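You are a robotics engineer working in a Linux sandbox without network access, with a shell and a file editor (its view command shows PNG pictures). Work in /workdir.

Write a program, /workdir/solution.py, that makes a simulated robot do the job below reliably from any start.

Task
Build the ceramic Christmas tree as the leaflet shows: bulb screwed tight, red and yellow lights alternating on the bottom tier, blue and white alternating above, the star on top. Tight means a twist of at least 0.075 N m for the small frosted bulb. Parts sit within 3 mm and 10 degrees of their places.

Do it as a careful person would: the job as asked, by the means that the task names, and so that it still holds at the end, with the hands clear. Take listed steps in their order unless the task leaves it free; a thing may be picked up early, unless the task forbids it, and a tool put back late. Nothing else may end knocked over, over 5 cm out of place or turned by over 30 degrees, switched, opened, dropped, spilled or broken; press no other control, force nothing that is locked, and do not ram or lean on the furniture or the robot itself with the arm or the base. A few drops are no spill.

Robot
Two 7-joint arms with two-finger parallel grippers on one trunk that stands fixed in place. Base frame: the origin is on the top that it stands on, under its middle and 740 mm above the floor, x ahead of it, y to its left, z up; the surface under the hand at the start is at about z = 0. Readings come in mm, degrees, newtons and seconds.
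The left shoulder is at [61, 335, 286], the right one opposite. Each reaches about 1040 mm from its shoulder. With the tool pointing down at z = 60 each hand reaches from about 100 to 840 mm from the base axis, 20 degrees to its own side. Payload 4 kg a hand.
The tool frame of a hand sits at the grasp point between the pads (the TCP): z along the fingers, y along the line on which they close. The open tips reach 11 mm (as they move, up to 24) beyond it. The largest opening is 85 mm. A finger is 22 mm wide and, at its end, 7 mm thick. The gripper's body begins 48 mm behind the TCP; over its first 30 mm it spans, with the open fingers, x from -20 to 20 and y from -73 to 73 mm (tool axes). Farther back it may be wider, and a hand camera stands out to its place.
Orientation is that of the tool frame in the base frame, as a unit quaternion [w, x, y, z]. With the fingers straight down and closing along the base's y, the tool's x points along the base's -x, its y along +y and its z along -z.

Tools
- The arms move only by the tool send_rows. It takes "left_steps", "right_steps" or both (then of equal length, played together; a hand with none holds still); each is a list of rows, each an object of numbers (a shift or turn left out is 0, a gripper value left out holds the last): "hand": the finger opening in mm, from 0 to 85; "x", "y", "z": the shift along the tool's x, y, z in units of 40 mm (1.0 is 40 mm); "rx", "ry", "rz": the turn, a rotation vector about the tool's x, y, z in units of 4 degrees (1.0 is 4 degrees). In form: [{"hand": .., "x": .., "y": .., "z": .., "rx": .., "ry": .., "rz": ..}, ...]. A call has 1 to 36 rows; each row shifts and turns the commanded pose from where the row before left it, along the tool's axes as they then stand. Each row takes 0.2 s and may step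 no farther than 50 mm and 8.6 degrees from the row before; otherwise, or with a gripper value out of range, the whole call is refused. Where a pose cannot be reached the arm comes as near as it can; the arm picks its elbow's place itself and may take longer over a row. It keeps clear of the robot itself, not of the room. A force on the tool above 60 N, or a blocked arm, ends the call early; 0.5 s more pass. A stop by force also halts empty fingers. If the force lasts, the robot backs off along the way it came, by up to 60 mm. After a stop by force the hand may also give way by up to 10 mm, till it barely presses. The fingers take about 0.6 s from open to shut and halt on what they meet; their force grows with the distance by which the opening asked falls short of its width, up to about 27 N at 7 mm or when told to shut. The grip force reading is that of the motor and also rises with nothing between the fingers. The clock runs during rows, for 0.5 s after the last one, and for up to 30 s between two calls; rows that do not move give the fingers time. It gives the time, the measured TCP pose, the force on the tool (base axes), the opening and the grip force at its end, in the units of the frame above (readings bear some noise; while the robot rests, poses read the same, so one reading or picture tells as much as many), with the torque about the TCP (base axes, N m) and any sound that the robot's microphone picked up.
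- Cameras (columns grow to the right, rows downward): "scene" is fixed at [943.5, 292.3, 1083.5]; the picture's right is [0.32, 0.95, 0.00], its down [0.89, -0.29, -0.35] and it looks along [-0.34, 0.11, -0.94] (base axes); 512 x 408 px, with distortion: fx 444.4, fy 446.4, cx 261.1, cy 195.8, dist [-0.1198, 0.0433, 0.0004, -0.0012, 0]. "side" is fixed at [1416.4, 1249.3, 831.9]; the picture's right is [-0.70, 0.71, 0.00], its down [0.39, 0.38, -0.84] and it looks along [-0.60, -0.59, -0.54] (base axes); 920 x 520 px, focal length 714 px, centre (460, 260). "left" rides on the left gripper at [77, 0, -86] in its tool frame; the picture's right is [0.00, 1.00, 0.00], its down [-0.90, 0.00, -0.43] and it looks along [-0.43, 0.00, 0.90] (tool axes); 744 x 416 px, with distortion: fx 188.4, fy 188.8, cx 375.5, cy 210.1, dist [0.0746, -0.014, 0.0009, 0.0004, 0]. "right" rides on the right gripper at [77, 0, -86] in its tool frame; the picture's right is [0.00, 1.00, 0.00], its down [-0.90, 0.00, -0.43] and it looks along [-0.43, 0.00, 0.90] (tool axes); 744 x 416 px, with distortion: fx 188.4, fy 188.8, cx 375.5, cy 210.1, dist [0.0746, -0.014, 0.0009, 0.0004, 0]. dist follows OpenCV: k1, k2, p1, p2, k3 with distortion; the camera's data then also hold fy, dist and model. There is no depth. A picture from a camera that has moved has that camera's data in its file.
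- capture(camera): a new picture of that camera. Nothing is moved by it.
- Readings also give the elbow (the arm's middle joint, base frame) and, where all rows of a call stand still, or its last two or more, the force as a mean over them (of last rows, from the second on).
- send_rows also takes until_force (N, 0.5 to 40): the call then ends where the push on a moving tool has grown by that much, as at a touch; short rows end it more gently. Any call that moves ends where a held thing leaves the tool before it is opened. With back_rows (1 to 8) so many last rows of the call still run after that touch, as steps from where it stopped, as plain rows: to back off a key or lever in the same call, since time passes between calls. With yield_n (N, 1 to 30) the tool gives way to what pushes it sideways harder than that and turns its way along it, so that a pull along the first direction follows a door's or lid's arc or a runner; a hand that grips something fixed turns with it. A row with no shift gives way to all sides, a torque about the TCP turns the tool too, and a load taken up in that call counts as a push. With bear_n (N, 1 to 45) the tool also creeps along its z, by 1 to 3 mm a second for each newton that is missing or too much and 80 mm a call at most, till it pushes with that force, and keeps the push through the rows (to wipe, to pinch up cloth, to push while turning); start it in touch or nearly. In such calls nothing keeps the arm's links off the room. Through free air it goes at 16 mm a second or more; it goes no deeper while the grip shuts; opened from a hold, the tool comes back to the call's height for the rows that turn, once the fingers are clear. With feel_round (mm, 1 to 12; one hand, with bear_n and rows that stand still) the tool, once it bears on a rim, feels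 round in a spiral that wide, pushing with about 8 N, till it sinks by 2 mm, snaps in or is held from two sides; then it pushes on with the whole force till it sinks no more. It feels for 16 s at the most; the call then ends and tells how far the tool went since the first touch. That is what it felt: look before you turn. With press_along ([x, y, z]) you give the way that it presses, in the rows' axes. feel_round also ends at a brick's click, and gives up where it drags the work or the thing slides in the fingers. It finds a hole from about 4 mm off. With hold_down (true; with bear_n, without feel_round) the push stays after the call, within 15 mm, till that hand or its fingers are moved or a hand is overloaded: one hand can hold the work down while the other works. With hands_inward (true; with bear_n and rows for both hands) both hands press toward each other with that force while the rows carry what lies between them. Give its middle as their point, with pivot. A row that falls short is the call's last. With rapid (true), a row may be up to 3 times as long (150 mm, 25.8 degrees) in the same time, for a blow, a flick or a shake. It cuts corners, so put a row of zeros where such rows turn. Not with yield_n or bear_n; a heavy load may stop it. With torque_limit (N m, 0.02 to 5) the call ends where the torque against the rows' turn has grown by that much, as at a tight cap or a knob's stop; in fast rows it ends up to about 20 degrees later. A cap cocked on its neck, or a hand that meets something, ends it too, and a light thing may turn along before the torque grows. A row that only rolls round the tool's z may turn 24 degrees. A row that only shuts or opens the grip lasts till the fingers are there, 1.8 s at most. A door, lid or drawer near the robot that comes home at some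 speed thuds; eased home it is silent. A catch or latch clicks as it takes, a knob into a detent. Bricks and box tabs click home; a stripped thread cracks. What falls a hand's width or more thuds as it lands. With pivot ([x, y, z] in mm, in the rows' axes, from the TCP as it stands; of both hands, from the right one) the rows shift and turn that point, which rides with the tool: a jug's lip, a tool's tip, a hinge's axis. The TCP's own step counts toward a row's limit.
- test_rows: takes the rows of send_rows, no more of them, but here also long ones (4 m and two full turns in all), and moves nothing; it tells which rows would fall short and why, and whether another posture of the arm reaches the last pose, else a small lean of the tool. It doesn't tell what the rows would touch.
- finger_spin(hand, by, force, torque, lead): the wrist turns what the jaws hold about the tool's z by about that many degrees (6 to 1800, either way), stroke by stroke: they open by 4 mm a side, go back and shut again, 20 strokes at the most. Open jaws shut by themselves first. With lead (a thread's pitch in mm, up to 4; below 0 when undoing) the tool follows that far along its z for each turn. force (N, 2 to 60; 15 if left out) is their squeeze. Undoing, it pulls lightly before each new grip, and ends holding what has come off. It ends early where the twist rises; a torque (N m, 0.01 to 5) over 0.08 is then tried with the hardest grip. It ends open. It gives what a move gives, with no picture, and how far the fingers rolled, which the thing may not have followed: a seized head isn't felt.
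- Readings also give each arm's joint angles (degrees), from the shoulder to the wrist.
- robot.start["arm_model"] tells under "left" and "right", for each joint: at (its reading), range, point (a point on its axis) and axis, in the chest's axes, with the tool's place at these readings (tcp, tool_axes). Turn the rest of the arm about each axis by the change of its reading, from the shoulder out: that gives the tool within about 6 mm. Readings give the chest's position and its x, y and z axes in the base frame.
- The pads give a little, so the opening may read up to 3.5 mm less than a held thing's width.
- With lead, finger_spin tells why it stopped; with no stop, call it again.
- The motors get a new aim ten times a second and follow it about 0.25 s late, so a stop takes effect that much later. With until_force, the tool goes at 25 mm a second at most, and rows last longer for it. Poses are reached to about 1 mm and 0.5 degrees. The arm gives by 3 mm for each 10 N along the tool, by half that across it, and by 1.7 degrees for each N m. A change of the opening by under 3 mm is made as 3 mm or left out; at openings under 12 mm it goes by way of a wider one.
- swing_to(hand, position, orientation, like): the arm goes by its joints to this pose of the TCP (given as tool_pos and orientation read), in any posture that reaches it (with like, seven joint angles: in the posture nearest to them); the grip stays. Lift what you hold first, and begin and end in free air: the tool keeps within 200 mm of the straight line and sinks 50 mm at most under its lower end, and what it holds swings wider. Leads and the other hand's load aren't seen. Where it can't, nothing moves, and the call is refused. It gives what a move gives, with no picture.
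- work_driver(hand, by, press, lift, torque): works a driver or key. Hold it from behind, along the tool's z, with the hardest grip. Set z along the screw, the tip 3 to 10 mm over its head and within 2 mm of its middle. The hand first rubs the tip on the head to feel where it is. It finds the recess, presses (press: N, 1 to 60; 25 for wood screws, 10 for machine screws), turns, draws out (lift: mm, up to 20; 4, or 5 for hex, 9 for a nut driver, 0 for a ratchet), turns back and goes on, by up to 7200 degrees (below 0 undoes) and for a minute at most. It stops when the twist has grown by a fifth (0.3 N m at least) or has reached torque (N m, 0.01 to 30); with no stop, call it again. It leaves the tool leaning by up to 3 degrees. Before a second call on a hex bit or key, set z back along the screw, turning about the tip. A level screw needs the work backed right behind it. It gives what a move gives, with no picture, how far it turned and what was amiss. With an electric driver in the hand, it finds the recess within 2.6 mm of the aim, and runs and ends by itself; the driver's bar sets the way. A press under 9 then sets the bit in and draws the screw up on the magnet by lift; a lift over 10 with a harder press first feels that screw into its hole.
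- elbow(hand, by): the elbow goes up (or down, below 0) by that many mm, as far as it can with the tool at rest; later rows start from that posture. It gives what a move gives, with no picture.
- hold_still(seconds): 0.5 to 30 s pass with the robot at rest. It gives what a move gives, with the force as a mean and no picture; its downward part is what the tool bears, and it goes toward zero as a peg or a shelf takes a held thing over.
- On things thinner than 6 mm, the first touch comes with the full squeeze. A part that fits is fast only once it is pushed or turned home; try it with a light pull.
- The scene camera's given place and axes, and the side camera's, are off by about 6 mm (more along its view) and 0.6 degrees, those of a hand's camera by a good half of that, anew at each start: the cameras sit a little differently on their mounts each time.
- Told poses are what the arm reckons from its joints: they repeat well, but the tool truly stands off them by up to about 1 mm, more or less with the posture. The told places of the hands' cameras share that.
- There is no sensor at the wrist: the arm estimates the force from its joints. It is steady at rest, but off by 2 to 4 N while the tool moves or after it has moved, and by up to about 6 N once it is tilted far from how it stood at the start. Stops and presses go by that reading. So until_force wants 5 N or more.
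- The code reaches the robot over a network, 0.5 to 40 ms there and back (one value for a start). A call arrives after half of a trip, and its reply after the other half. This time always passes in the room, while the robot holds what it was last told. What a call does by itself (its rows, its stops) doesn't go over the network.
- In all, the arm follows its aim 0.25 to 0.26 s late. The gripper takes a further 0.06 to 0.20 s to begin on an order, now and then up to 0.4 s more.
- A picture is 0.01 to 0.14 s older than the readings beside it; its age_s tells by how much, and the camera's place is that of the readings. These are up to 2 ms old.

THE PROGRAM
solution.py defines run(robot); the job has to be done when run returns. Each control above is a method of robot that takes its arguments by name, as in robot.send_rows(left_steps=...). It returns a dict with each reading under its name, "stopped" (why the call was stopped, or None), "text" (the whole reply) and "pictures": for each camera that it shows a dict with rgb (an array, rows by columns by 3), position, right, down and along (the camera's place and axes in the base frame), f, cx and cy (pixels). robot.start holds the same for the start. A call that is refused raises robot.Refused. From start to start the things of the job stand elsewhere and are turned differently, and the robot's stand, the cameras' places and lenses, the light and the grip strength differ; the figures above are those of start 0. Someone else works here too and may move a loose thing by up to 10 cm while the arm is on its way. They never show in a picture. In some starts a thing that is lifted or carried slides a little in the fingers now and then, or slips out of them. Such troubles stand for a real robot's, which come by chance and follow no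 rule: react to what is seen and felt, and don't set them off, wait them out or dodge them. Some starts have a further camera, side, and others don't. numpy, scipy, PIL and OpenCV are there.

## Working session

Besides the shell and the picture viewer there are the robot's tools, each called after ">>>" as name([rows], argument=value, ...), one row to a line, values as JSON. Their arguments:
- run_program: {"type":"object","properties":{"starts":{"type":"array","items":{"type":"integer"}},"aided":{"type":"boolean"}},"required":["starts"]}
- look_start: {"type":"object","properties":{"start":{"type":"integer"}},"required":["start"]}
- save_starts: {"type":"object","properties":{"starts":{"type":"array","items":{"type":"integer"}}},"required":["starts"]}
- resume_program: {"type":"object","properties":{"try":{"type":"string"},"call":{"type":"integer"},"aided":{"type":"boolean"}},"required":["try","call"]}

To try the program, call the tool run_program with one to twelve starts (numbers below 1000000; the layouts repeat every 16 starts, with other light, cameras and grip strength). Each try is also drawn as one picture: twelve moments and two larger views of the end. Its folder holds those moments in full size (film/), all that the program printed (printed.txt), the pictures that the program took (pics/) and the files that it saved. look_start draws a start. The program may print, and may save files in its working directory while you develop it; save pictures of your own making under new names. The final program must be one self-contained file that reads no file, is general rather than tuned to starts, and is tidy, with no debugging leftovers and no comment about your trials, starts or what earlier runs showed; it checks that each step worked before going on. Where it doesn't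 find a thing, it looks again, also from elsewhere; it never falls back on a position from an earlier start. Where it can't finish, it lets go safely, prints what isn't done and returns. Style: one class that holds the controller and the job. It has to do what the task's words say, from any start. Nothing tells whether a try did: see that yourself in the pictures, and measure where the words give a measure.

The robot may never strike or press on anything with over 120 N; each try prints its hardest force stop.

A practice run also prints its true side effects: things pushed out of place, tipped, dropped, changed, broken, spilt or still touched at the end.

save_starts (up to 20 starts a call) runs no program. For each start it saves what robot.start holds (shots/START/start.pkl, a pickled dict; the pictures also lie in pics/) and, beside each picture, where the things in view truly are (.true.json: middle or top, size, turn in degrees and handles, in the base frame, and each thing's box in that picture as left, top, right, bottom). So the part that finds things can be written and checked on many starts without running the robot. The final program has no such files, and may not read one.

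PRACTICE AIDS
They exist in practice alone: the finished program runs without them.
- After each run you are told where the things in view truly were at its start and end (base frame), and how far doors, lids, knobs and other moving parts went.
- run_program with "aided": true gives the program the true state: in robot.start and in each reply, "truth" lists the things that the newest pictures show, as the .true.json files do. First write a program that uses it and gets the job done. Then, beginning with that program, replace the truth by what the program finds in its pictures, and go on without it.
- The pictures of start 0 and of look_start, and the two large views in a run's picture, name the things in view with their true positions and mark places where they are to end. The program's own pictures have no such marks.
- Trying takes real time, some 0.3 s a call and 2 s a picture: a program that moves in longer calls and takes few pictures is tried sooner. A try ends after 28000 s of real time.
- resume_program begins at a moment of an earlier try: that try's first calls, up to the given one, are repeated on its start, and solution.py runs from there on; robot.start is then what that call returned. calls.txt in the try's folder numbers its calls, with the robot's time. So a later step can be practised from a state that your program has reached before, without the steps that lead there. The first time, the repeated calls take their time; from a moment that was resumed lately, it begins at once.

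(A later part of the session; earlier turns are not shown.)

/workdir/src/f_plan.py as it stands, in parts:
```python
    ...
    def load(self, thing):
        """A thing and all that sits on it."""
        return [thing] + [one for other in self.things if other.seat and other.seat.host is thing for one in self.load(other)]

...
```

>>> run_program(starts=[112,113,114,115,116,117,118,119,120,121,122,123])

```text
start 112: the program ran to its end; ended at 751 s after 477 calls; force stops 0; side effects: none; picture: runs/032_start112/film.png
truly, at the start (base frame, mm): white tree base middle [532.0, 460.0, 23.0], turned 81.0 degrees; large tree tier middle [551.0, 87.0, 31.0], turned 116.0 degrees; red peg light middle [431.0, 517.0, 18.0], turned -16.0 degrees; yellow peg light middle [615.0, 845.0, 18.0], turned -97.0 degrees; red peg light middle [482.0, 579.0, 18.0], turned -79.0 degrees; yellow peg light middle [711.0, 495.0, 18.0], turned 82.0 degrees; red peg light middle [466.0, 783.0, 18.0], turned 57.0 degrees; yellow peg light middle [690.0, 461.0, 18.0], turned 4.0 degrees; medium tree tier middle [648.0, 283.0, 29.0], turned 106.0 degrees; blue peg light middle [534.0, 358.0, 18.0], turned 169.0 degrees; white peg light middle [473.0, 746.0, 18.0], turned 178.0 degrees; blue peg light middle [713.0, 837.0, 18.0], turned -55.0 degrees; white peg light middle [692.0, 649.0, 18.0], turned 158.0 degrees; blue peg light middle [741.0, 545.0, 18.0], turned -157.0 degrees; white peg light middle [741.0, 454.0, 18.0], turned -99.0 degrees; pointed tree top middle [455.0, 273.0, 31.0], turned 47.0 degrees
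truly, at the end (base frame, mm): white tree base middle [531.0, 458.0, 23.0], turned 78.0 degrees; large tree tier middle [530.0, 458.0, 63.0], turned 119.0 degrees; red peg light middle [459.0, 459.0, 60.0], turned -110.0 degrees; yellow peg light middle [494.0, 397.0, 60.0], turned 143.0 degrees; red peg light middle [567.0, 520.0, 60.0], turned -81.0 degrees; yellow peg light middle [495.0, 520.0, 60.0], turned -159.0 degrees; red peg light middle [565.0, 397.0, 60.0], turned 118.0 degrees; yellow peg light middle [601.0, 458.0, 60.0], turned -40.0 degrees; medium tree tier middle [530.0, 458.0, 107.0], turned 119.0 degrees; blue peg light middle [479.0, 459.0, 106.0], turned -115.0 degrees; white peg light middle [503.0, 414.0, 106.0], turned 118.0 degrees; blue peg light middle [555.0, 414.0, 106.0], turned -161.0 degrees; white peg light middle [505.0, 503.0, 106.0], turned -84.0 degrees; blue peg light middle [556.0, 503.0, 106.0], turned -157.0 degrees; white peg light middle [581.0, 458.0, 106.0], turned -114.0 degrees; pointed tree top middle [530.0, 459.0, 152.0], turned 59.0 degrees
The tree is built.

start 113: the program ran to its end; ended at 766 s after 483 calls; force stops 0; side effects: none; picture: runs/032_start113/film.png
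truly, at the start (base frame, mm): white tree base middle [560.0, 461.0, 23.0], turned 96.0 degrees; large tree tier middle [617.0, 107.0, 31.0], turned -88.0 degrees; red peg light middle [465.0, 630.0, 18.0], turned 43.0 degrees; yellow peg light middle [538.0, 805.0, 18.0], turned 15.0 degrees; red peg light middle [650.0, 459.0, 18.0], turned -138.0 degrees; yellow peg light middle [395.0, 511.0, 18.0], turned -179.0 degrees; red peg light middle [574.0, 724.0, 18.0], turned 111.0 degrees; yellow peg light middle [558.0, 564.0, 18.0], turned 171.0 degrees; medium tree tier middle [623.0, 277.0, 29.0], turned 86.0 degrees; blue peg light middle [695.0, 860.0, 18.0], turned 11.0 degrees; white peg light middle [677.0, 549.0, 18.0], turned 69.0 degrees; blue peg light middle [687.0, 588.0, 18.0], turned 141.0 degrees; white peg light middle [693.0, 658.0, 18.0], turned -47.0 degrees; blue peg light middle [719.0, 433.0, 18.0], turned -52.0 degrees; white peg light middle [430.0, 566.0, 18.0], turned 29.0 degrees; pointed tree top middle [460.0, 226.0, 31.0], turned 20.0 degrees
truly, at the end (base frame, mm): white tree base middle [560.0, 461.0, 23.0], turned 95.0 degrees; large tree tier middle [561.0, 462.0, 63.0], turned -82.0 degrees; red peg light middle [551.0, 532.0, 60.0], turned 35.0 degrees; yellow peg light middle [617.0, 507.0, 60.0], turned 69.0 degrees; red peg light middle [506.0, 418.0, 60.0], turned -23.0 degrees; yellow peg light middle [495.0, 489.0, 60.0], turned 160.0 degrees; red peg light middle [627.0, 436.0, 60.0], turned 88.0 degrees; yellow peg light middle [571.0, 392.0, 60.0], turned 83.0 degrees; medium tree tier middle [560.0, 463.0, 107.0], turned 98.0 degrees; blue peg light middle [520.0, 431.0, 106.0], turned 19.0 degrees; white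 peg light middle [600.0, 494.0, 106.0], turned 16.0 degrees; blue peg light middle [553.0, 513.0, 106.0], turned -135.0 degrees; white peg light middle [513.0, 481.0, 106.0], turned 111.0 degrees; blue peg light middle [607.0, 444.0, 106.0], turned -164.0 degrees; white peg light middle [568.0, 413.0, 106.0], turned -145.0 degrees; pointed tree top middle [560.0, 463.0, 152.0], turned 9.0 degrees
Trouble: the large slipped out of the fingers.
The tree is built.

start 114: the program ran to its end; ended at 712 s after 445 calls; force stops 0; side effects: none; picture: runs/032_start114/film.png
truly, at the start (base frame, mm): white tree base middle [537.0, 458.0, 23.0], turned 90.0 degrees; large tree tier middle [530.0, 114.0, 31.0], turned 86.0 degrees; red peg light middle [502.0, 576.0, 18.0], turned -61.0 degrees; yellow peg light middle [568.0, 665.0, 18.0], turned 71.0 degrees; red peg light middle [435.0, 510.0, 18.0], turned -68.0 degrees; yellow peg light middle [457.0, 662.0, 18.0], turned -145.0 degrees; red peg light middle [425.0, 627.0, 18.0], turned -91.0 degrees; yellow peg light middle [454.0, 558.0, 18.0], turned -152.0 degrees; medium tree tier middle [617.0, 297.0, 29.0], turned 77.0 degrees; blue peg light middle [705.0, 429.0, 18.0], turned -159.0 degrees; white peg light middle [734.0, 366.0, 18.0], turned 26.0 degrees; blue peg light middle [704.0, 602.0, 18.0], turned 146.0 degrees; white peg light middle [688.0, 483.0, 18.0], turned -145.0 degrees; blue peg light middle [621.0, 545.0, 18.0], turned -33.0 degrees; white peg light middle [621.0, 832.0, 18.0], turned 49.0 degrees; pointed tree top middle [469.0, 306.0, 31.0], turned 126.0 degrees
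truly, at the end (base frame, mm): white tree base middle [537.0, 458.0, 23.0], turned 89.0 degrees; large tree tier middle [538.0, 458.0, 63.0], turned 90.0 degrees; red peg light middle [538.0, 387.0, 60.0], turned 58.0 degrees; yellow peg light middle [537.0, 528.0, 60.0], turned -168.0 degrees; red peg light middle [476.0, 493.0, 60.0], turned -99.0 degrees; yellow peg light middle [476.0, 422.0, 60.0], turned 155.0 degrees; red peg light middle [599.0, 493.0, 60.0], turned 178.0 degrees; yellow peg light middle [599.0, 422.0, 60.0], turned 149.0 degrees; medium tree tier middle [538.0, 458.0, 107.0], turned 31.0 degrees; blue peg light middle [539.0, 408.0, 106.0], turned 65.0 degrees; white peg light middle [538.0, 509.0, 106.0], turned 148.0 degrees; blue peg light middle [494.0, 483.0, 106.0], turned -64.0 degrees; white peg light middle [583.0, 433.0, 106.0], turned -174.0 degrees; blue peg light middle [582.0, 485.0, 106.0], turned -78.0 degrees; white peg light middle [494.0, 433.0, 106.0], turned -176.0 degrees; pointed tree top middle [537.0, 458.0, 152.0], turned 121.0 degrees
Trouble: the medium slipped out of the fingers.
The tree is built.

start 115: the program ran to its end; ended at 838 s after 532 calls; force stops 0; side effects: none; picture: runs/032_start115/film.png
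truly, at the start (base frame, mm): white tree base middle [483.0, 439.0, 23.0], turned -87.0 degrees; large tree tier middle [566.0, 63.0, 31.0], turned 3.0 degrees; red peg light middle [677.0, 808.0, 18.0], turned 163.0 degrees; yellow peg light middle [626.0, 823.0, 18.0], turned 138.0 degrees; red peg light middle [648.0, 421.0, 18.0], turned 153.0 degrees; yellow peg light middle [667.0, 537.0, 18.0], turned 149.0 degrees; red peg light middle [727.0, 648.0, 6.0], turned -71.0 degrees; yellow peg light middle [583.0, 766.0, 18.0], turned -16.0 degrees; medium tree tier middle [634.0, 264.0, 29.0], turned 92.0 degrees; blue peg light middle [425.0, 526.0, 18.0], turned -41.0 degrees; white peg light middle [743.0, 824.0, 18.0], turned -9.0 degrees; blue peg light middle [591.0, 633.0, 18.0], turned 106.0 degrees; white peg light middle [587.0, 593.0, 18.0], turned -14.0 degrees; blue peg light middle [584.0, 733.0, 18.0], turned 159.0 degrees; white peg light middle [427.0, 717.0, 18.0], turned -68.0 degrees; pointed tree top middle [488.0, 296.0, 31.0], turned 89.0 degrees
truly, at the end (base frame, mm): white tree base middle [483.0, 439.0, 23.0], turned -92.0 degrees; large tree tier middle [483.0, 441.0, 63.0], turned 30.0 degrees; red peg light middle [545.0, 406.0, 60.0], turned 73.0 degrees; yellow peg light middle [422.0, 476.0, 60.0], turned -145.0 degrees; red peg light middle [483.0, 512.0, 60.0], turned 93.0 degrees; yellow peg light middle [545.0, 476.0, 60.0], turned 135.0 degrees; red peg light middle [422.0, 405.0, 60.0], turned 11.0 degrees; yellow peg light middle [484.0, 370.0, 60.0], turned -105.0 degrees; medium tree tier middle [485.0, 440.0, 107.0], turned 152.0 degrees; blue peg light middle [442.0, 413.0, 106.0], turned 66.0 degrees; white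 peg light middle [528.0, 468.0, 106.0], turned -6.0 degrees; blue peg light middle [483.0, 491.0, 106.0], turned 18.0 degrees; white peg light middle [440.0, 463.0, 106.0], turned -41.0 degrees; blue peg light middle [530.0, 416.0, 106.0], turned 131.0 degrees; white peg light middle [487.0, 389.0, 106.0], turned 97.0 degrees; pointed tree top middle [483.0, 440.0, 152.0], turned 92.0 degrees
Trouble: the peg doesn't stand in its place.
The tree is built.

start 116: the program ran to its end; ended at 779 s after 495 calls; force stops 0; side effects: none; picture: runs/032_start116/film.png
truly, at the start (base frame, mm): white tree base middle [550.0, 445.0, 23.0], turned 90.0 degrees; large tree tier middle [498.0, 63.0, 31.0], turned -95.0 degrees; red peg light middle [649.0, 529.0, 18.0], turned 45.0 degrees; yellow peg light middle [632.0, 460.0, 18.0], turned 43.0 degrees; red peg light middle [704.0, 600.0, 18.0], turned -60.0 degrees; yellow peg light middle [450.0, 425.0, 18.0], turned 107.0 degrees; red peg light middle [664.0, 809.0, 18.0], turned -135.0 degrees; yellow peg light middle [415.0, 591.0, 18.0], turned 10.0 degrees; medium tree tier middle [561.0, 250.0, 29.0], turned 18.0 degrees; blue peg light middle [706.0, 844.0, 18.0], turned 40.0 degrees; white peg light middle [560.0, 531.0, 18.0], turned 20.0 degrees; blue peg light middle [741.0, 414.0, 18.0], turned 34.0 degrees; white peg light middle [685.0, 548.0, 18.0], turned -159.0 degrees; blue peg light middle [458.0, 515.0, 18.0], turned 53.0 degrees; white peg light middle [724.0, 506.0, 18.0], turned 162.0 degrees; pointed tree top middle [429.0, 262.0, 31.0], turned -179.0 degrees
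truly, at the end (base frame, mm): white tree base middle [550.0, 445.0, 23.0], turned 90.0 degrees; large tree tier middle [552.0, 444.0, 63.0], turned -90.0 degrees; red peg light middle [552.0, 516.0, 60.0], turned 29.0 degrees; yellow peg light middle [613.0, 480.0, 60.0], turned -13.0 degrees; red peg light middle [613.0, 409.0, 60.0], turned -104.0 degrees; yellow peg light middle [490.0, 480.0, 60.0], turned -133.0 degrees; red peg light middle [490.0, 409.0, 60.0], turned -1.0 degrees; yellow peg light middle [552.0, 373.0, 60.0], turned 70.0 degrees; medium tree tier middle [551.0, 444.0, 107.0], turned 30.0 degrees; blue peg light middle [507.0, 418.0, 106.0], turned -126.0 degrees; white peg light middle [507.0, 469.0, 106.0], turned 97.0 degrees; blue peg light middle [552.0, 494.0, 106.0], turned 156.0 degrees; white peg light middle [595.0, 469.0, 106.0], turned 140.0 degrees; blue peg light middle [595.0, 418.0, 106.0], turned 69.0 degrees; white peg light middle [551.0, 393.0, 106.0], turned 42.0 degrees; pointed tree top middle [552.0, 444.0, 152.0], turned 180.0 degrees
The tree is built.

start 117: the program ran to its end; ended at 717 s after 440 calls; force stops 0; side effects: none; picture: runs/032_start117/film.png
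truly, at the start (base frame, mm): white tree base middle [559.0, 481.0, 23.0], turned 72.0 degrees; large tree tier middle [520.0, 101.0, 31.0], turned -167.0 degrees; red peg light middle [457.0, 691.0, 18.0], turned -64.0 degrees; yellow peg light middle [409.0, 610.0, 18.0], turned -134.0 degrees; red peg light middle [457.0, 459.0, 18.0], turned -106.0 degrees; yellow peg light middle [690.0, 542.0, 18.0], turned -149.0 degrees; red peg light middle [681.0, 662.0, 18.0], turned -106.0 degrees; yellow peg light middle [489.0, 794.0, 18.0], turned -80.0 degrees; medium tree tier middle [635.0, 292.0, 29.0], turned 92.0 degrees; blue peg light middle [432.0, 723.0, 18.0], turned -58.0 degrees; white peg light middle [671.0, 426.0, 18.0], turned -158.0 degrees; blue peg light middle [697.0, 835.0, 18.0], turned 121.0 degrees; white peg light middle [453.0, 539.0, 18.0], turned 108.0 degrees; blue peg light middle [722.0, 634.0, 18.0], turned -106.0 degrees; white peg light middle [467.0, 756.0, 18.0], turned 17.0 degrees; pointed tree top middle [452.0, 342.0, 31.0], turned 100.0 degrees
truly, at the end (base frame, mm): white tree base middle [559.0, 481.0, 23.0], turned 72.0 degrees; large tree tier middle [560.0, 482.0, 63.0], turned -166.0 degrees; red peg light middle [629.0, 499.0, 60.0], turned -169.0 degrees; yellow peg light middle [491.0, 465.0, 60.0], turned -150.0 degrees; red peg light middle [541.0, 414.0, 60.0], turned 149.0 degrees; yellow peg light middle [580.0, 550.0, 60.0], turned -89.0 degrees; red peg light middle [511.0, 533.0, 60.0], turned 12.0 degrees; yellow peg light middle [609.0, 431.0, 60.0], turned -142.0 degrees; medium tree tier middle [561.0, 483.0, 107.0], turned 134.0 degrees; blue peg light middle [526.0, 519.0, 106.0], turned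 -14.0 degrees; white peg light middle [575.0, 532.0, 106.0], turned 156.0 degrees; blue peg light middle [547.0, 434.0, 106.0], turned 12.0 degrees; white peg light middle [596.0, 446.0, 106.0], turned 122.0 degrees; blue peg light middle [611.0, 495.0, 106.0], turned -138.0 degrees; white peg light middle [512.0, 471.0, 106.0], turned 121.0 degrees; pointed tree top middle [561.0, 482.0, 152.0], turned 133.0 degrees
The tree is built.

start 118: the program ran to its end; ended at 818 s after 510 calls; force stops 0; side effects: none; picture: runs/032_start118/film.png
truly, at the start (base frame, mm): white tree base middle [548.0, 454.0, 23.0], turned 84.0 degrees; large tree tier middle [605.0, 82.0, 31.0], turned -168.0 degrees; red peg light middle [424.0, 367.0, 18.0], turned 71.0 degrees; yellow peg light middle [408.0, 550.0, 18.0], turned -34.0 degrees; red peg light middle [409.0, 499.0, 18.0], turned 142.0 degrees; yellow peg light middle [637.0, 396.0, 18.0], turned 64.0 degrees; red peg light middle [473.0, 667.0, 18.0], turned 38.0 degrees; yellow peg light middle [703.0, 759.0, 18.0], turned -134.0 degrees; medium tree tier middle [618.0, 291.0, 29.0], turned 72.0 degrees; blue peg light middle [488.0, 556.0, 18.0], turned -159.0 degrees; white peg light middle [446.0, 589.0, 18.0], turned -84.0 degrees; blue peg light middle [475.0, 769.0, 18.0], turned 52.0 degrees; white peg light middle [651.0, 470.0, 18.0], turned -70.0 degrees; blue peg light middle [711.0, 850.0, 18.0], turned -65.0 degrees; white peg light middle [655.0, 856.0, 18.0], turned 17.0 degrees; pointed tree top middle [469.0, 249.0, 31.0], turned 106.0 degrees
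truly, at the end (base frame, mm): white tree base middle [548.0, 453.0, 23.0], turned 84.0 degrees; large tree tier middle [547.0, 454.0, 63.0], turned -164.0 degrees; red peg light middle [565.0, 523.0, 60.0], turned -48.0 degrees; yellow peg light middle [530.0, 385.0, 60.0], turned 11.0 degrees; red peg light middle [479.0, 435.0, 60.0], turned 142.0 degrees; yellow peg light middle [616.0, 473.0, 60.0], turned -26.0 degrees; red peg light middle [598.0, 405.0, 60.0], turned 53.0 degrees; yellow peg light middle [497.0, 503.0, 60.0], turned -29.0 degrees; medium tree tier middle [547.0, 452.0, 107.0], turned 75.0 degrees; blue peg light middle [584.0, 417.0, 106.0], turned -144.0 degrees; white peg light middle [534.0, 403.0, 106.0], turned -129.0 degrees; blue peg light middle [560.0, 501.0, 106.0], turned 173.0 degrees; white peg light middle [597.0, 466.0, 106.0], turned 172.0 degrees; blue peg light middle [498.0, 439.0, 106.0], turned 117.0 degrees; white peg light middle [511.0, 488.0, 106.0], turned 123.0 degrees; pointed tree top middle [548.0, 453.0, 152.0], turned 106.0 degrees
The tree is built.

start 119: the program ran to its end; ended at 832 s after 545 calls; force stops 0; side effects: none; picture: runs/032_start119/film.png
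truly, at the start (base frame, mm): white tree base middle [487.0, 419.0, 23.0], turned 98.0 degrees; large tree tier middle [607.0, 91.0, 31.0], turned 18.0 degrees; red peg light middle [714.0, 561.0, 6.0], turned 92.0 degrees; yellow peg light middle [539.0, 779.0, 18.0], turned -8.0 degrees; red peg light middle [733.0, 494.0, 18.0], turned 48.0 degrees; yellow peg light middle [639.0, 480.0, 18.0], turned -128.0 degrees; red peg light middle [524.0, 583.0, 18.0], turned -49.0 degrees; yellow peg light middle [568.0, 729.0, 18.0], turned -11.0 degrees; medium tree tier middle [629.0, 286.0, 29.0], turned 86.0 degrees; blue peg light middle [615.0, 816.0, 18.0], turned 21.0 degrees; white peg light middle [441.0, 632.0, 18.0], turned -92.0 degrees; blue peg light middle [498.0, 788.0, 18.0], turned 91.0 degrees; white peg light middle [465.0, 634.0, 18.0], turned -1.0 degrees; blue peg light middle [715.0, 783.0, 18.0], turned 65.0 degrees; white peg light middle [640.0, 534.0, 18.0], turned -90.0 degrees; pointed tree top middle [486.0, 287.0, 31.0], turned -102.0 degrees
truly, at the end (base frame, mm): white tree base middle [486.0, 418.0, 23.0], turned 98.0 degrees; large tree tier middle [487.0, 418.0, 63.0], turned 45.0 degrees; red peg light middle [437.0, 367.0, 60.0], turned -113.0 degrees; yellow peg light middle [418.0, 436.0, 60.0], turned 67.0 degrees; red peg light middle [555.0, 400.0, 60.0], turned -43.0 degrees; yellow peg light middle [537.0, 468.0, 60.0], turned -129.0 degrees; red peg light middle [468.0, 486.0, 60.0], turned -109.0 degrees; yellow peg light middle [505.0, 349.0, 60.0], turned 56.0 degrees; medium tree tier middle [488.0, 417.0, 107.0], turned 105.0 degrees; blue peg light middle [452.0, 381.0, 106.0], turned 154.0 degrees; white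 peg light middle [502.0, 368.0, 106.0], turned -108.0 degrees; blue peg light middle [537.0, 404.0, 106.0], turned 137.0 degrees; white peg light middle [439.0, 430.0, 106.0], turned -16.0 degrees; blue peg light middle [474.0, 466.0, 106.0], turned 141.0 degrees; white peg light middle [524.0, 453.0, 106.0], turned -103.0 degrees; pointed tree top middle [489.0, 418.0, 152.0], turned -105.0 degrees
Trouble: the peg isn't where it was.
The tree is built.

start 120: the program ran to its end; ended at 719 s after 440 calls; force stops 0; side effects: none; picture: runs/032_start120/film.png
truly, at the start (base frame, mm): white tree base middle [568.0, 443.0, 23.0], turned 78.0 degrees; large tree tier middle [542.0, 72.0, 31.0], turned 88.0 degrees; red peg light middle [463.0, 512.0, 18.0], turned -75.0 degrees; yellow peg light middle [450.0, 621.0, 18.0], turned 116.0 degrees; red peg light middle [570.0, 585.0, 18.0], turned 128.0 degrees; yellow peg light middle [694.0, 517.0, 18.0], turned -22.0 degrees; red peg light middle [722.0, 714.0, 18.0], turned 68.0 degrees; yellow peg light middle [743.0, 549.0, 18.0], turned -92.0 degrees; medium tree tier middle [636.0, 255.0, 29.0], turned -37.0 degrees; blue peg light middle [463.0, 704.0, 18.0], turned -38.0 degrees; white peg light middle [543.0, 775.0, 18.0], turned 19.0 degrees; blue peg light middle [606.0, 840.0, 18.0], turned 100.0 degrees; white peg light middle [608.0, 545.0, 18.0], turned -4.0 degrees; blue peg light middle [728.0, 652.0, 18.0], turned 121.0 degrees; white peg light middle [635.0, 810.0, 18.0], turned 151.0 degrees; pointed tree top middle [489.0, 291.0, 31.0], turned 89.0 degrees
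truly, at the end (base frame, mm): white tree base middle [568.0, 443.0, 23.0], turned 77.0 degrees; large tree tier middle [568.0, 444.0, 63.0], turned 90.0 degrees; red peg light middle [630.0, 409.0, 60.0], turned -75.0 degrees; yellow peg light middle [507.0, 479.0, 60.0], turned 177.0 degrees; red peg light middle [568.0, 515.0, 60.0], turned -128.0 degrees; yellow peg light middle [630.0, 479.0, 60.0], turned -7.0 degrees; red peg light middle [507.0, 408.0, 60.0], turned -81.0 degrees; yellow peg light middle [569.0, 373.0, 60.0], turned 149.0 degrees; medium tree tier middle [567.0, 444.0, 107.0], turned -30.0 degrees; blue peg light middle [567.0, 494.0, 106.0], turned 83.0 degrees; white peg light middle [523.0, 469.0, 106.0], turned 78.0 degrees; blue peg light middle [524.0, 418.0, 106.0], turned -49.0 degrees; white peg light middle [568.0, 393.0, 106.0], turned -5.0 degrees; blue peg light middle [611.0, 419.0, 106.0], turned 61.0 degrees; white peg light middle [611.0, 469.0, 106.0], turned 105.0 degrees; pointed tree top middle [568.0, 445.0, 152.0], turned 90.0 degrees
The tree is built.

start 121: the program ran to its end; ended at 771 s after 479 calls; force stops 0; side effects: none; picture: runs/032_start121/film.png
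truly, at the start (base frame, mm): white tree base middle [667.0, 485.0, 23.0], turned -7.0 degrees; large tree tier middle [542.0, 93.0, 31.0], turned -101.0 degrees; red peg light middle [525.0, 488.0, 18.0], turned 71.0 degrees; yellow peg light middle [582.0, 862.0, 18.0], turned 23.0 degrees; red peg light middle [445.0, 578.0, 18.0], turned 105.0 degrees; yellow peg light middle [576.0, 460.0, 18.0], turned 21.0 degrees; red peg light middle [631.0, 858.0, 18.0], turned 147.0 degrees; yellow peg light middle [742.0, 639.0, 18.0], turned 87.0 degrees; medium tree tier middle [626.0, 307.0, 29.0], turned -10.0 degrees; blue peg light middle [405.0, 396.0, 18.0], turned 9.0 degrees; white peg light middle [432.0, 513.0, 18.0], turned 135.0 degrees; blue peg light middle [555.0, 781.0, 18.0], turned -22.0 degrees; white peg light middle [433.0, 708.0, 18.0], turned -7.0 degrees; blue peg light middle [706.0, 753.0, 18.0], turned -27.0 degrees; white peg light middle [710.0, 575.0, 18.0], turned 177.0 degrees; pointed tree top middle [479.0, 356.0, 31.0], turned 169.0 degrees
truly, at the end (base frame, mm): white tree base middle [666.0, 485.0, 23.0], turned -7.0 degrees; large tree tier middle [666.0, 486.0, 63.0], turned -105.0 degrees; red peg light middle [597.0, 467.0, 60.0], turned 13.0 degrees; yellow peg light middle [615.0, 536.0, 60.0], turned 113.0 degrees; red peg light middle [684.0, 555.0, 60.0], turned 90.0 degrees; yellow peg light middle [648.0, 417.0, 60.0], turned -41.0 degrees; red peg light middle [716.0, 436.0, 60.0], turned 42.0 degrees; yellow peg light middle [734.0, 504.0, 60.0], turned 72.0 degrees; medium tree tier middle [664.0, 485.0, 107.0], turned 16.0 degrees; blue peg light middle [677.0, 534.0, 106.0], turned -4.0 degrees; white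 peg light middle [713.0, 499.0, 106.0], turned 59.0 degrees; blue peg light middle [615.0, 471.0, 106.0], turned 52.0 degrees; white peg light middle [628.0, 521.0, 106.0], turned -67.0 degrees; blue peg light middle [701.0, 450.0, 106.0], turned -85.0 degrees; white peg light middle [652.0, 436.0, 106.0], turned 86.0 degrees; pointed tree top middle [665.0, 486.0, 152.0], turned 166.0 degrees
The tree is built.

start 122: the program ran to its end; ended at 742 s after 470 calls; force stops 0; side effects: none; picture: runs/032_start122/film.png
truly, at the start (base frame, mm): white tree base middle [561.0, 436.0, 23.0], turned 83.0 degrees; large tree tier middle [596.0, 78.0, 31.0], turned -173.0 degrees; red peg light middle [510.0, 794.0, 18.0], turned 17.0 degrees; yellow peg light middle [584.0, 522.0, 18.0], turned 32.0 degrees; red peg light middle [705.0, 663.0, 18.0], turned -125.0 degrees; yellow peg light middle [614.0, 843.0, 18.0], turned -56.0 degrees; red peg light middle [692.0, 471.0, 18.0], turned 0.0 degrees; yellow peg light middle [573.0, 765.0, 18.0], turned 118.0 degrees; medium tree tier middle [609.0, 249.0, 29.0], turned -8.0 degrees; blue peg light middle [728.0, 694.0, 18.0], turned 118.0 degrees; white peg light middle [439.0, 706.0, 18.0], turned 13.0 degrees; blue peg light middle [629.0, 805.0, 18.0], turned -176.0 degrees; white peg light middle [427.0, 612.0, 18.0], turned -144.0 degrees; blue peg light middle [472.0, 586.0, 18.0], turned 76.0 degrees; white peg light middle [466.0, 759.0, 18.0], turned 71.0 degrees; pointed tree top middle [450.0, 242.0, 31.0], turned -130.0 degrees
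truly, at the end (base frame, mm): white tree base middle [561.0, 436.0, 23.0], turned 83.0 degrees; large tree tier middle [560.0, 436.0, 63.0], turned 180.0 degrees; red peg light middle [489.0, 436.0, 60.0], turned 76.0 degrees; yellow peg light middle [525.0, 375.0, 60.0], turned -47.0 degrees; red peg light middle [596.0, 375.0, 60.0], turned 146.0 degrees; yellow peg light middle [525.0, 498.0, 60.0], turned 49.0 degrees; red peg light middle [596.0, 498.0, 60.0], turned -1.0 degrees; yellow peg light middle [631.0, 436.0, 60.0], turned 103.0 degrees; medium tree tier middle [560.0, 435.0, 107.0], turned 0.0 degrees; blue peg light middle [585.0, 391.0, 106.0], turned -2.0 degrees; white peg light middle [611.0, 435.0, 106.0], turned -108.0 degrees; blue peg light middle [509.0, 435.0, 106.0], turned -87.0 degrees; white peg light middle [535.0, 480.0, 106.0], turned -130.0 degrees; blue peg light middle [585.0, 479.0, 106.0], turned 60.0 degrees; white peg light middle [534.0, 391.0, 106.0], turned 131.0 degrees; pointed tree top middle [560.0, 437.0, 152.0], turned -120.0 degrees
The tree is built.

start 123: the program ran to its end; ended at 969 s after 642 calls; force stops 0; side effects: none; picture: runs/032_start123/film.png
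truly, at the start (base frame, mm): white tree base middle [494.0, 479.0, 23.0], turned -170.0 degrees; large tree tier middle [585.0, 79.0, 31.0], turned -103.0 degrees; red peg light middle [694.0, 451.0, 18.0], turned -37.0 degrees; yellow peg light middle [627.0, 520.0, 18.0], turned 88.0 degrees; red peg light middle [649.0, 444.0, 18.0], turned -14.0 degrees; yellow peg light middle [401.0, 512.0, 18.0], turned -143.0 degrees; red peg light middle [580.0, 849.0, 18.0], turned 134.0 degrees; yellow peg light middle [640.0, 542.0, 6.0], turned 176.0 degrees; medium tree tier middle [631.0, 298.0, 29.0], turned 78.0 degrees; blue peg light middle [584.0, 701.0, 18.0], turned 125.0 degrees; white peg light middle [563.0, 790.0, 18.0], turned 171.0 degrees; blue peg light middle [695.0, 817.0, 18.0], turned -85.0 degrees; white peg light middle [655.0, 408.0, 18.0], turned -5.0 degrees; blue peg light middle [458.0, 588.0, 18.0], turned -141.0 degrees; white peg light middle [532.0, 573.0, 18.0], turned 104.0 degrees; pointed tree top middle [480.0, 245.0, 31.0], turned 1.0 degrees
truly, at the end (base frame, mm): white tree base middle [494.0, 479.0, 23.0], turned -171.0 degrees; large tree tier middle [494.0, 480.0, 63.0], turned -106.0 degrees; red peg light middle [544.0, 429.0, 60.0], turned -158.0 degrees; yellow peg light middle [563.0, 497.0, 60.0], turned -2.0 degrees; red peg light middle [513.0, 548.0, 60.0], turned -73.0 degrees; yellow peg light middle [475.0, 411.0, 60.0], turned -49.0 degrees; red peg light middle [425.0, 462.0, 60.0], turned -31.0 degrees; yellow peg light middle [444.0, 530.0, 60.0], turned 65.0 degrees; medium tree tier middle [494.0, 480.0, 107.0], turned 77.0 degrees; blue peg light middle [506.0, 529.0, 106.0], turned -113.0 degrees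; white peg light middle [457.0, 514.0, 106.0], turned -68.0 degrees; blue peg light middle [445.0, 465.0, 106.0], turned 86.0 degrees; white peg light middle [543.0, 495.0, 106.0], turned -3.0 degrees; blue peg light middle [531.0, 445.0, 106.0], turned -142.0 degrees; white peg light middle [482.0, 430.0, 106.0], turned 47.0 degrees; pointed tree top middle [495.0, 479.0, 152.0], turned 17.0 degrees
Trouble: the star doesn't go into its place.
The tree is built.
```

```bash
cd /workdir && ls runs/032_start123 runs/032_start123/film && python3 -c "
from PIL import Image
im=Image.open('runs/032_start123/film.png');print(im.size)" && cat runs/032_start123/printed.txt && grep -i -n "stop\|thud\|crack" runs/032_start1*/calls.txt | head -20; head -5 runs/032_start123/calls.txt
```

```text
runs/032_start123:
calls.txt
film
film.png
pics
printed.txt
solution.py

runs/032_start123/film:
00_0s.png
01_23s.png
02_84s.png
03_112s.png
04_143s.png
05_233s.png
06_335s.png
07_415s.png
08_511s.png
09_630s.png
10_865s.png
11_969s.png
(1280, 1000)
Trouble: the star doesn't go into its place.
The tree is built.
1 1.0 s send_rows
2 3.9 s send_rows
3 6.1 s send_rows
4 7.5 s send_rows
5 8.8 s send_rows
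```

View /workdir/runs/032_start123/film.png

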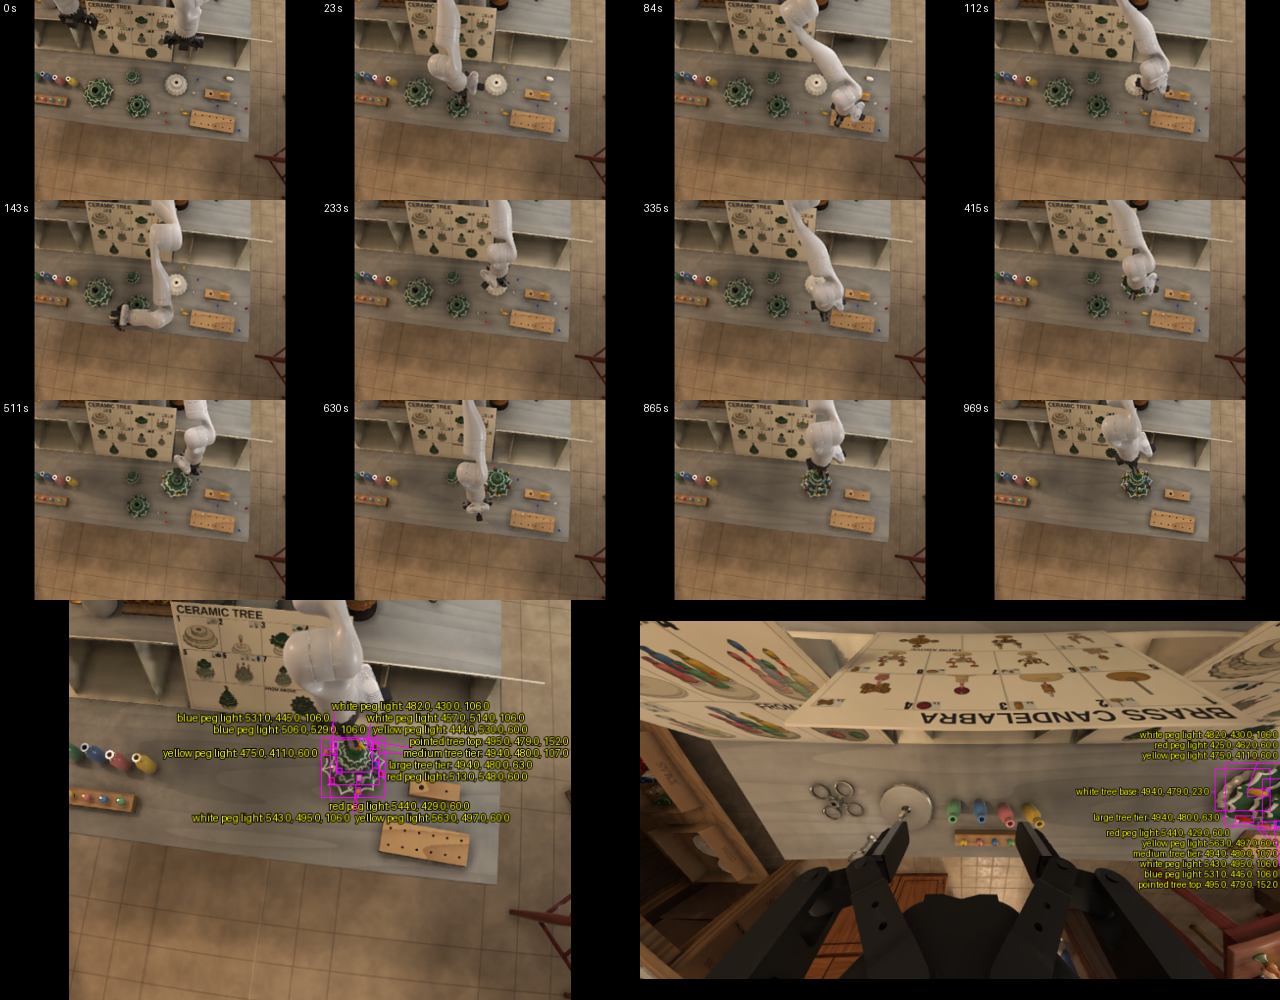

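```bash
cd /workdir && ls runs/032_start123/pics | tail -8 && cat runs/032_start123/pics/$(ls runs/032_start123/pics | grep json | tail -1) && sed -n '/def inspect/,/^def run/p' solution.py
```

```text
683_left.json
683_left.png
685_left.json
685_left.png
687_left.json
687_left.png
690_left.json
690_left.png
{"position": [460.8, 509.8, 359.6], "right": [0.9143, 0.405, -0.0057], "down": [0.3881, -0.872, 0.2983], "along": [0.1159, -0.2749, -0.9545], "f": 188.4, "cx": 375.5, "cy": 210.1, "fy": 188.8, "dist": [0.0746, -0.014, 0.0009, 0.0004, 0], "model": "radial", "age_s": 0.014}    def inspect(self):
        """Looks at the finished tree from all round, and ends high over it."""
        large = self.one("large")
        for x, y, _ in self.on(large, self.sockets("large")):
            view = self.look_from(x, y, self.pose[3])
            for peg in self.on_tree("peg"):
                if np.hypot(*(peg.p[:2] - (x, y))) < 35:
                    self.confirm(peg, view)
        self.confirm(self.one("star"), self.look_from(*self.on(self.one("star"), (0, 45, 0))[:2], self.pose[3], 360))
        self.inspected = True

    def open_steps(self):
        """What is still to do, in the leaflet's order, as (name, next move)."""
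        if not self.surveyed:
            yield "finding the parts", self.survey
        if self.adrift:
            yield "finding the tree", self.search
        if not self.tight:
            yield "screwing the bulb tight", self.screw_bulb
        for kind in ("large", "medium", "top", "star"):
            if not self.on_tree(kind):
                yield f"setting on the {kind}" + " tier" * (kind in LIGHTS), partial(self.stack, kind)
            for colour in LIGHTS.get(kind, ()):
                if len(self.on_tree("peg", colour)) < PARTS["peg", colour]:
                    yield f"setting the {colour} lights", partial(self.set_light, colour)
        if not self.inspected:
            yield "checking the tree", self.inspect

    def get_ready(self):
        """Lifts both hands, and parks the right one."""
        for hand in ("left", "right"):
            pose = self.tool_pose(hand)
            way = [pose, self.raised(pose, max(340 - pose[2], 1))] + [np.r_[400, -250, 340, 0, 0, 0]] * (hand == "right")
            self.send(self.rows(way, 40), hand)
        self.move(np.r_[540, 720, 340, -20, 0, 0])

    def recover(self):
        """After trouble: gets the hand clear, and looks for what is missing."""
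        if self.aim is not None:
            self.barred.append(self.aim)
        self.aim = None
        self.lift_elbow()
        if self.pose[2] < 200:
            self.withdraw(30)
        if self.surveyed:
            self.search()

    def let_go(self):
        """Sets down what the hand holds, at worst right where it is, and lifts the hand."""
        if self.held and not self.attempt(self.put_away) and self.held:
            self.attempt(partial(self.feel, self.raised(self.pose, -self.held.p[2] - 3), 3, 6))
            self.held = None
            self.attempt(partial(self.grip, min(self.width + 14, 85)))
        self.attempt(partial(self.withdraw, 60))

    def attempt(self, action):
        """Returns whether an action went through without trouble."""
        try:
            action()
        except RuntimeError as trouble:
            print(f"Trouble: {trouble}.")
            self.troubles += 1
            return False
        return True

    def build(self):
        """Works through the open steps, until there are none or the troubles have no end."""
        self.attempt(self.get_ready)
        failures = 0
        for _ in range(120):
            steps = list(self.open_steps())
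            if not steps:
                print("The tree is built.")
                return
            failures = 0 if self.attempt(steps[0][1]) else failures + 1
            if failures > 7 or self.troubles > 30:
                break
            if failures:
                self.attempt(self.recover)
        self.let_go()
        print("Not done:", ", ".join(name for name, _ in self.open_steps()) + ".")


def run(robot):
```

```bash
cd /workdir && cat > dev/endstar.py <<'EOF'
import sys, glob, json, numpy as np, cv2
from PIL import Image, ImageDraw
tops = {112:(530,459),113:(560,463),114:(537,458),115:(483,440),116:(552,444),117:(561,482),118:(548,453),119:(489,418),120:(568,445),121:(665,486),122:(560,437),123:(495,479)}
def proj(c, P):
    A=np.array([c['right'],c['down'],c['along']]).T
    l=(np.array(P,float)-c['position'])@A
    x,y=l[0]/l[2],l[1]/l[2]; r2=x*x+y*y; k=c['dist']
    s=1+k[0]*r2+k[1]*r2*r2
    return x*s*c['f']+c['cx'], y*s*c['fy']+c['cy']
W=Image.new('RGB',(4*400,3*400))
for i,(s,t) in enumerate(tops.items()):
    f=sorted(glob.glob(f'runs/032_start{s}/pics/*_left.png'))[-1]
    c=json.load(open(f[:-3]+'json'))
    u,v=proj(c,(*t,150))
    im=Image.open(f).convert('RGB').crop((int(u-70),int(v-70),int(u+70),int(v+70))).resize((400,400),Image.LANCZOS)
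    ImageDraw.Draw(im).text((5,5),str(s),fill='yellow')
    W.paste(im,(i%4*400,i//4*400))
W.save('dev/endstar.png')
EOF
python3 dev/endstar.py
```

```text
(no output)
```

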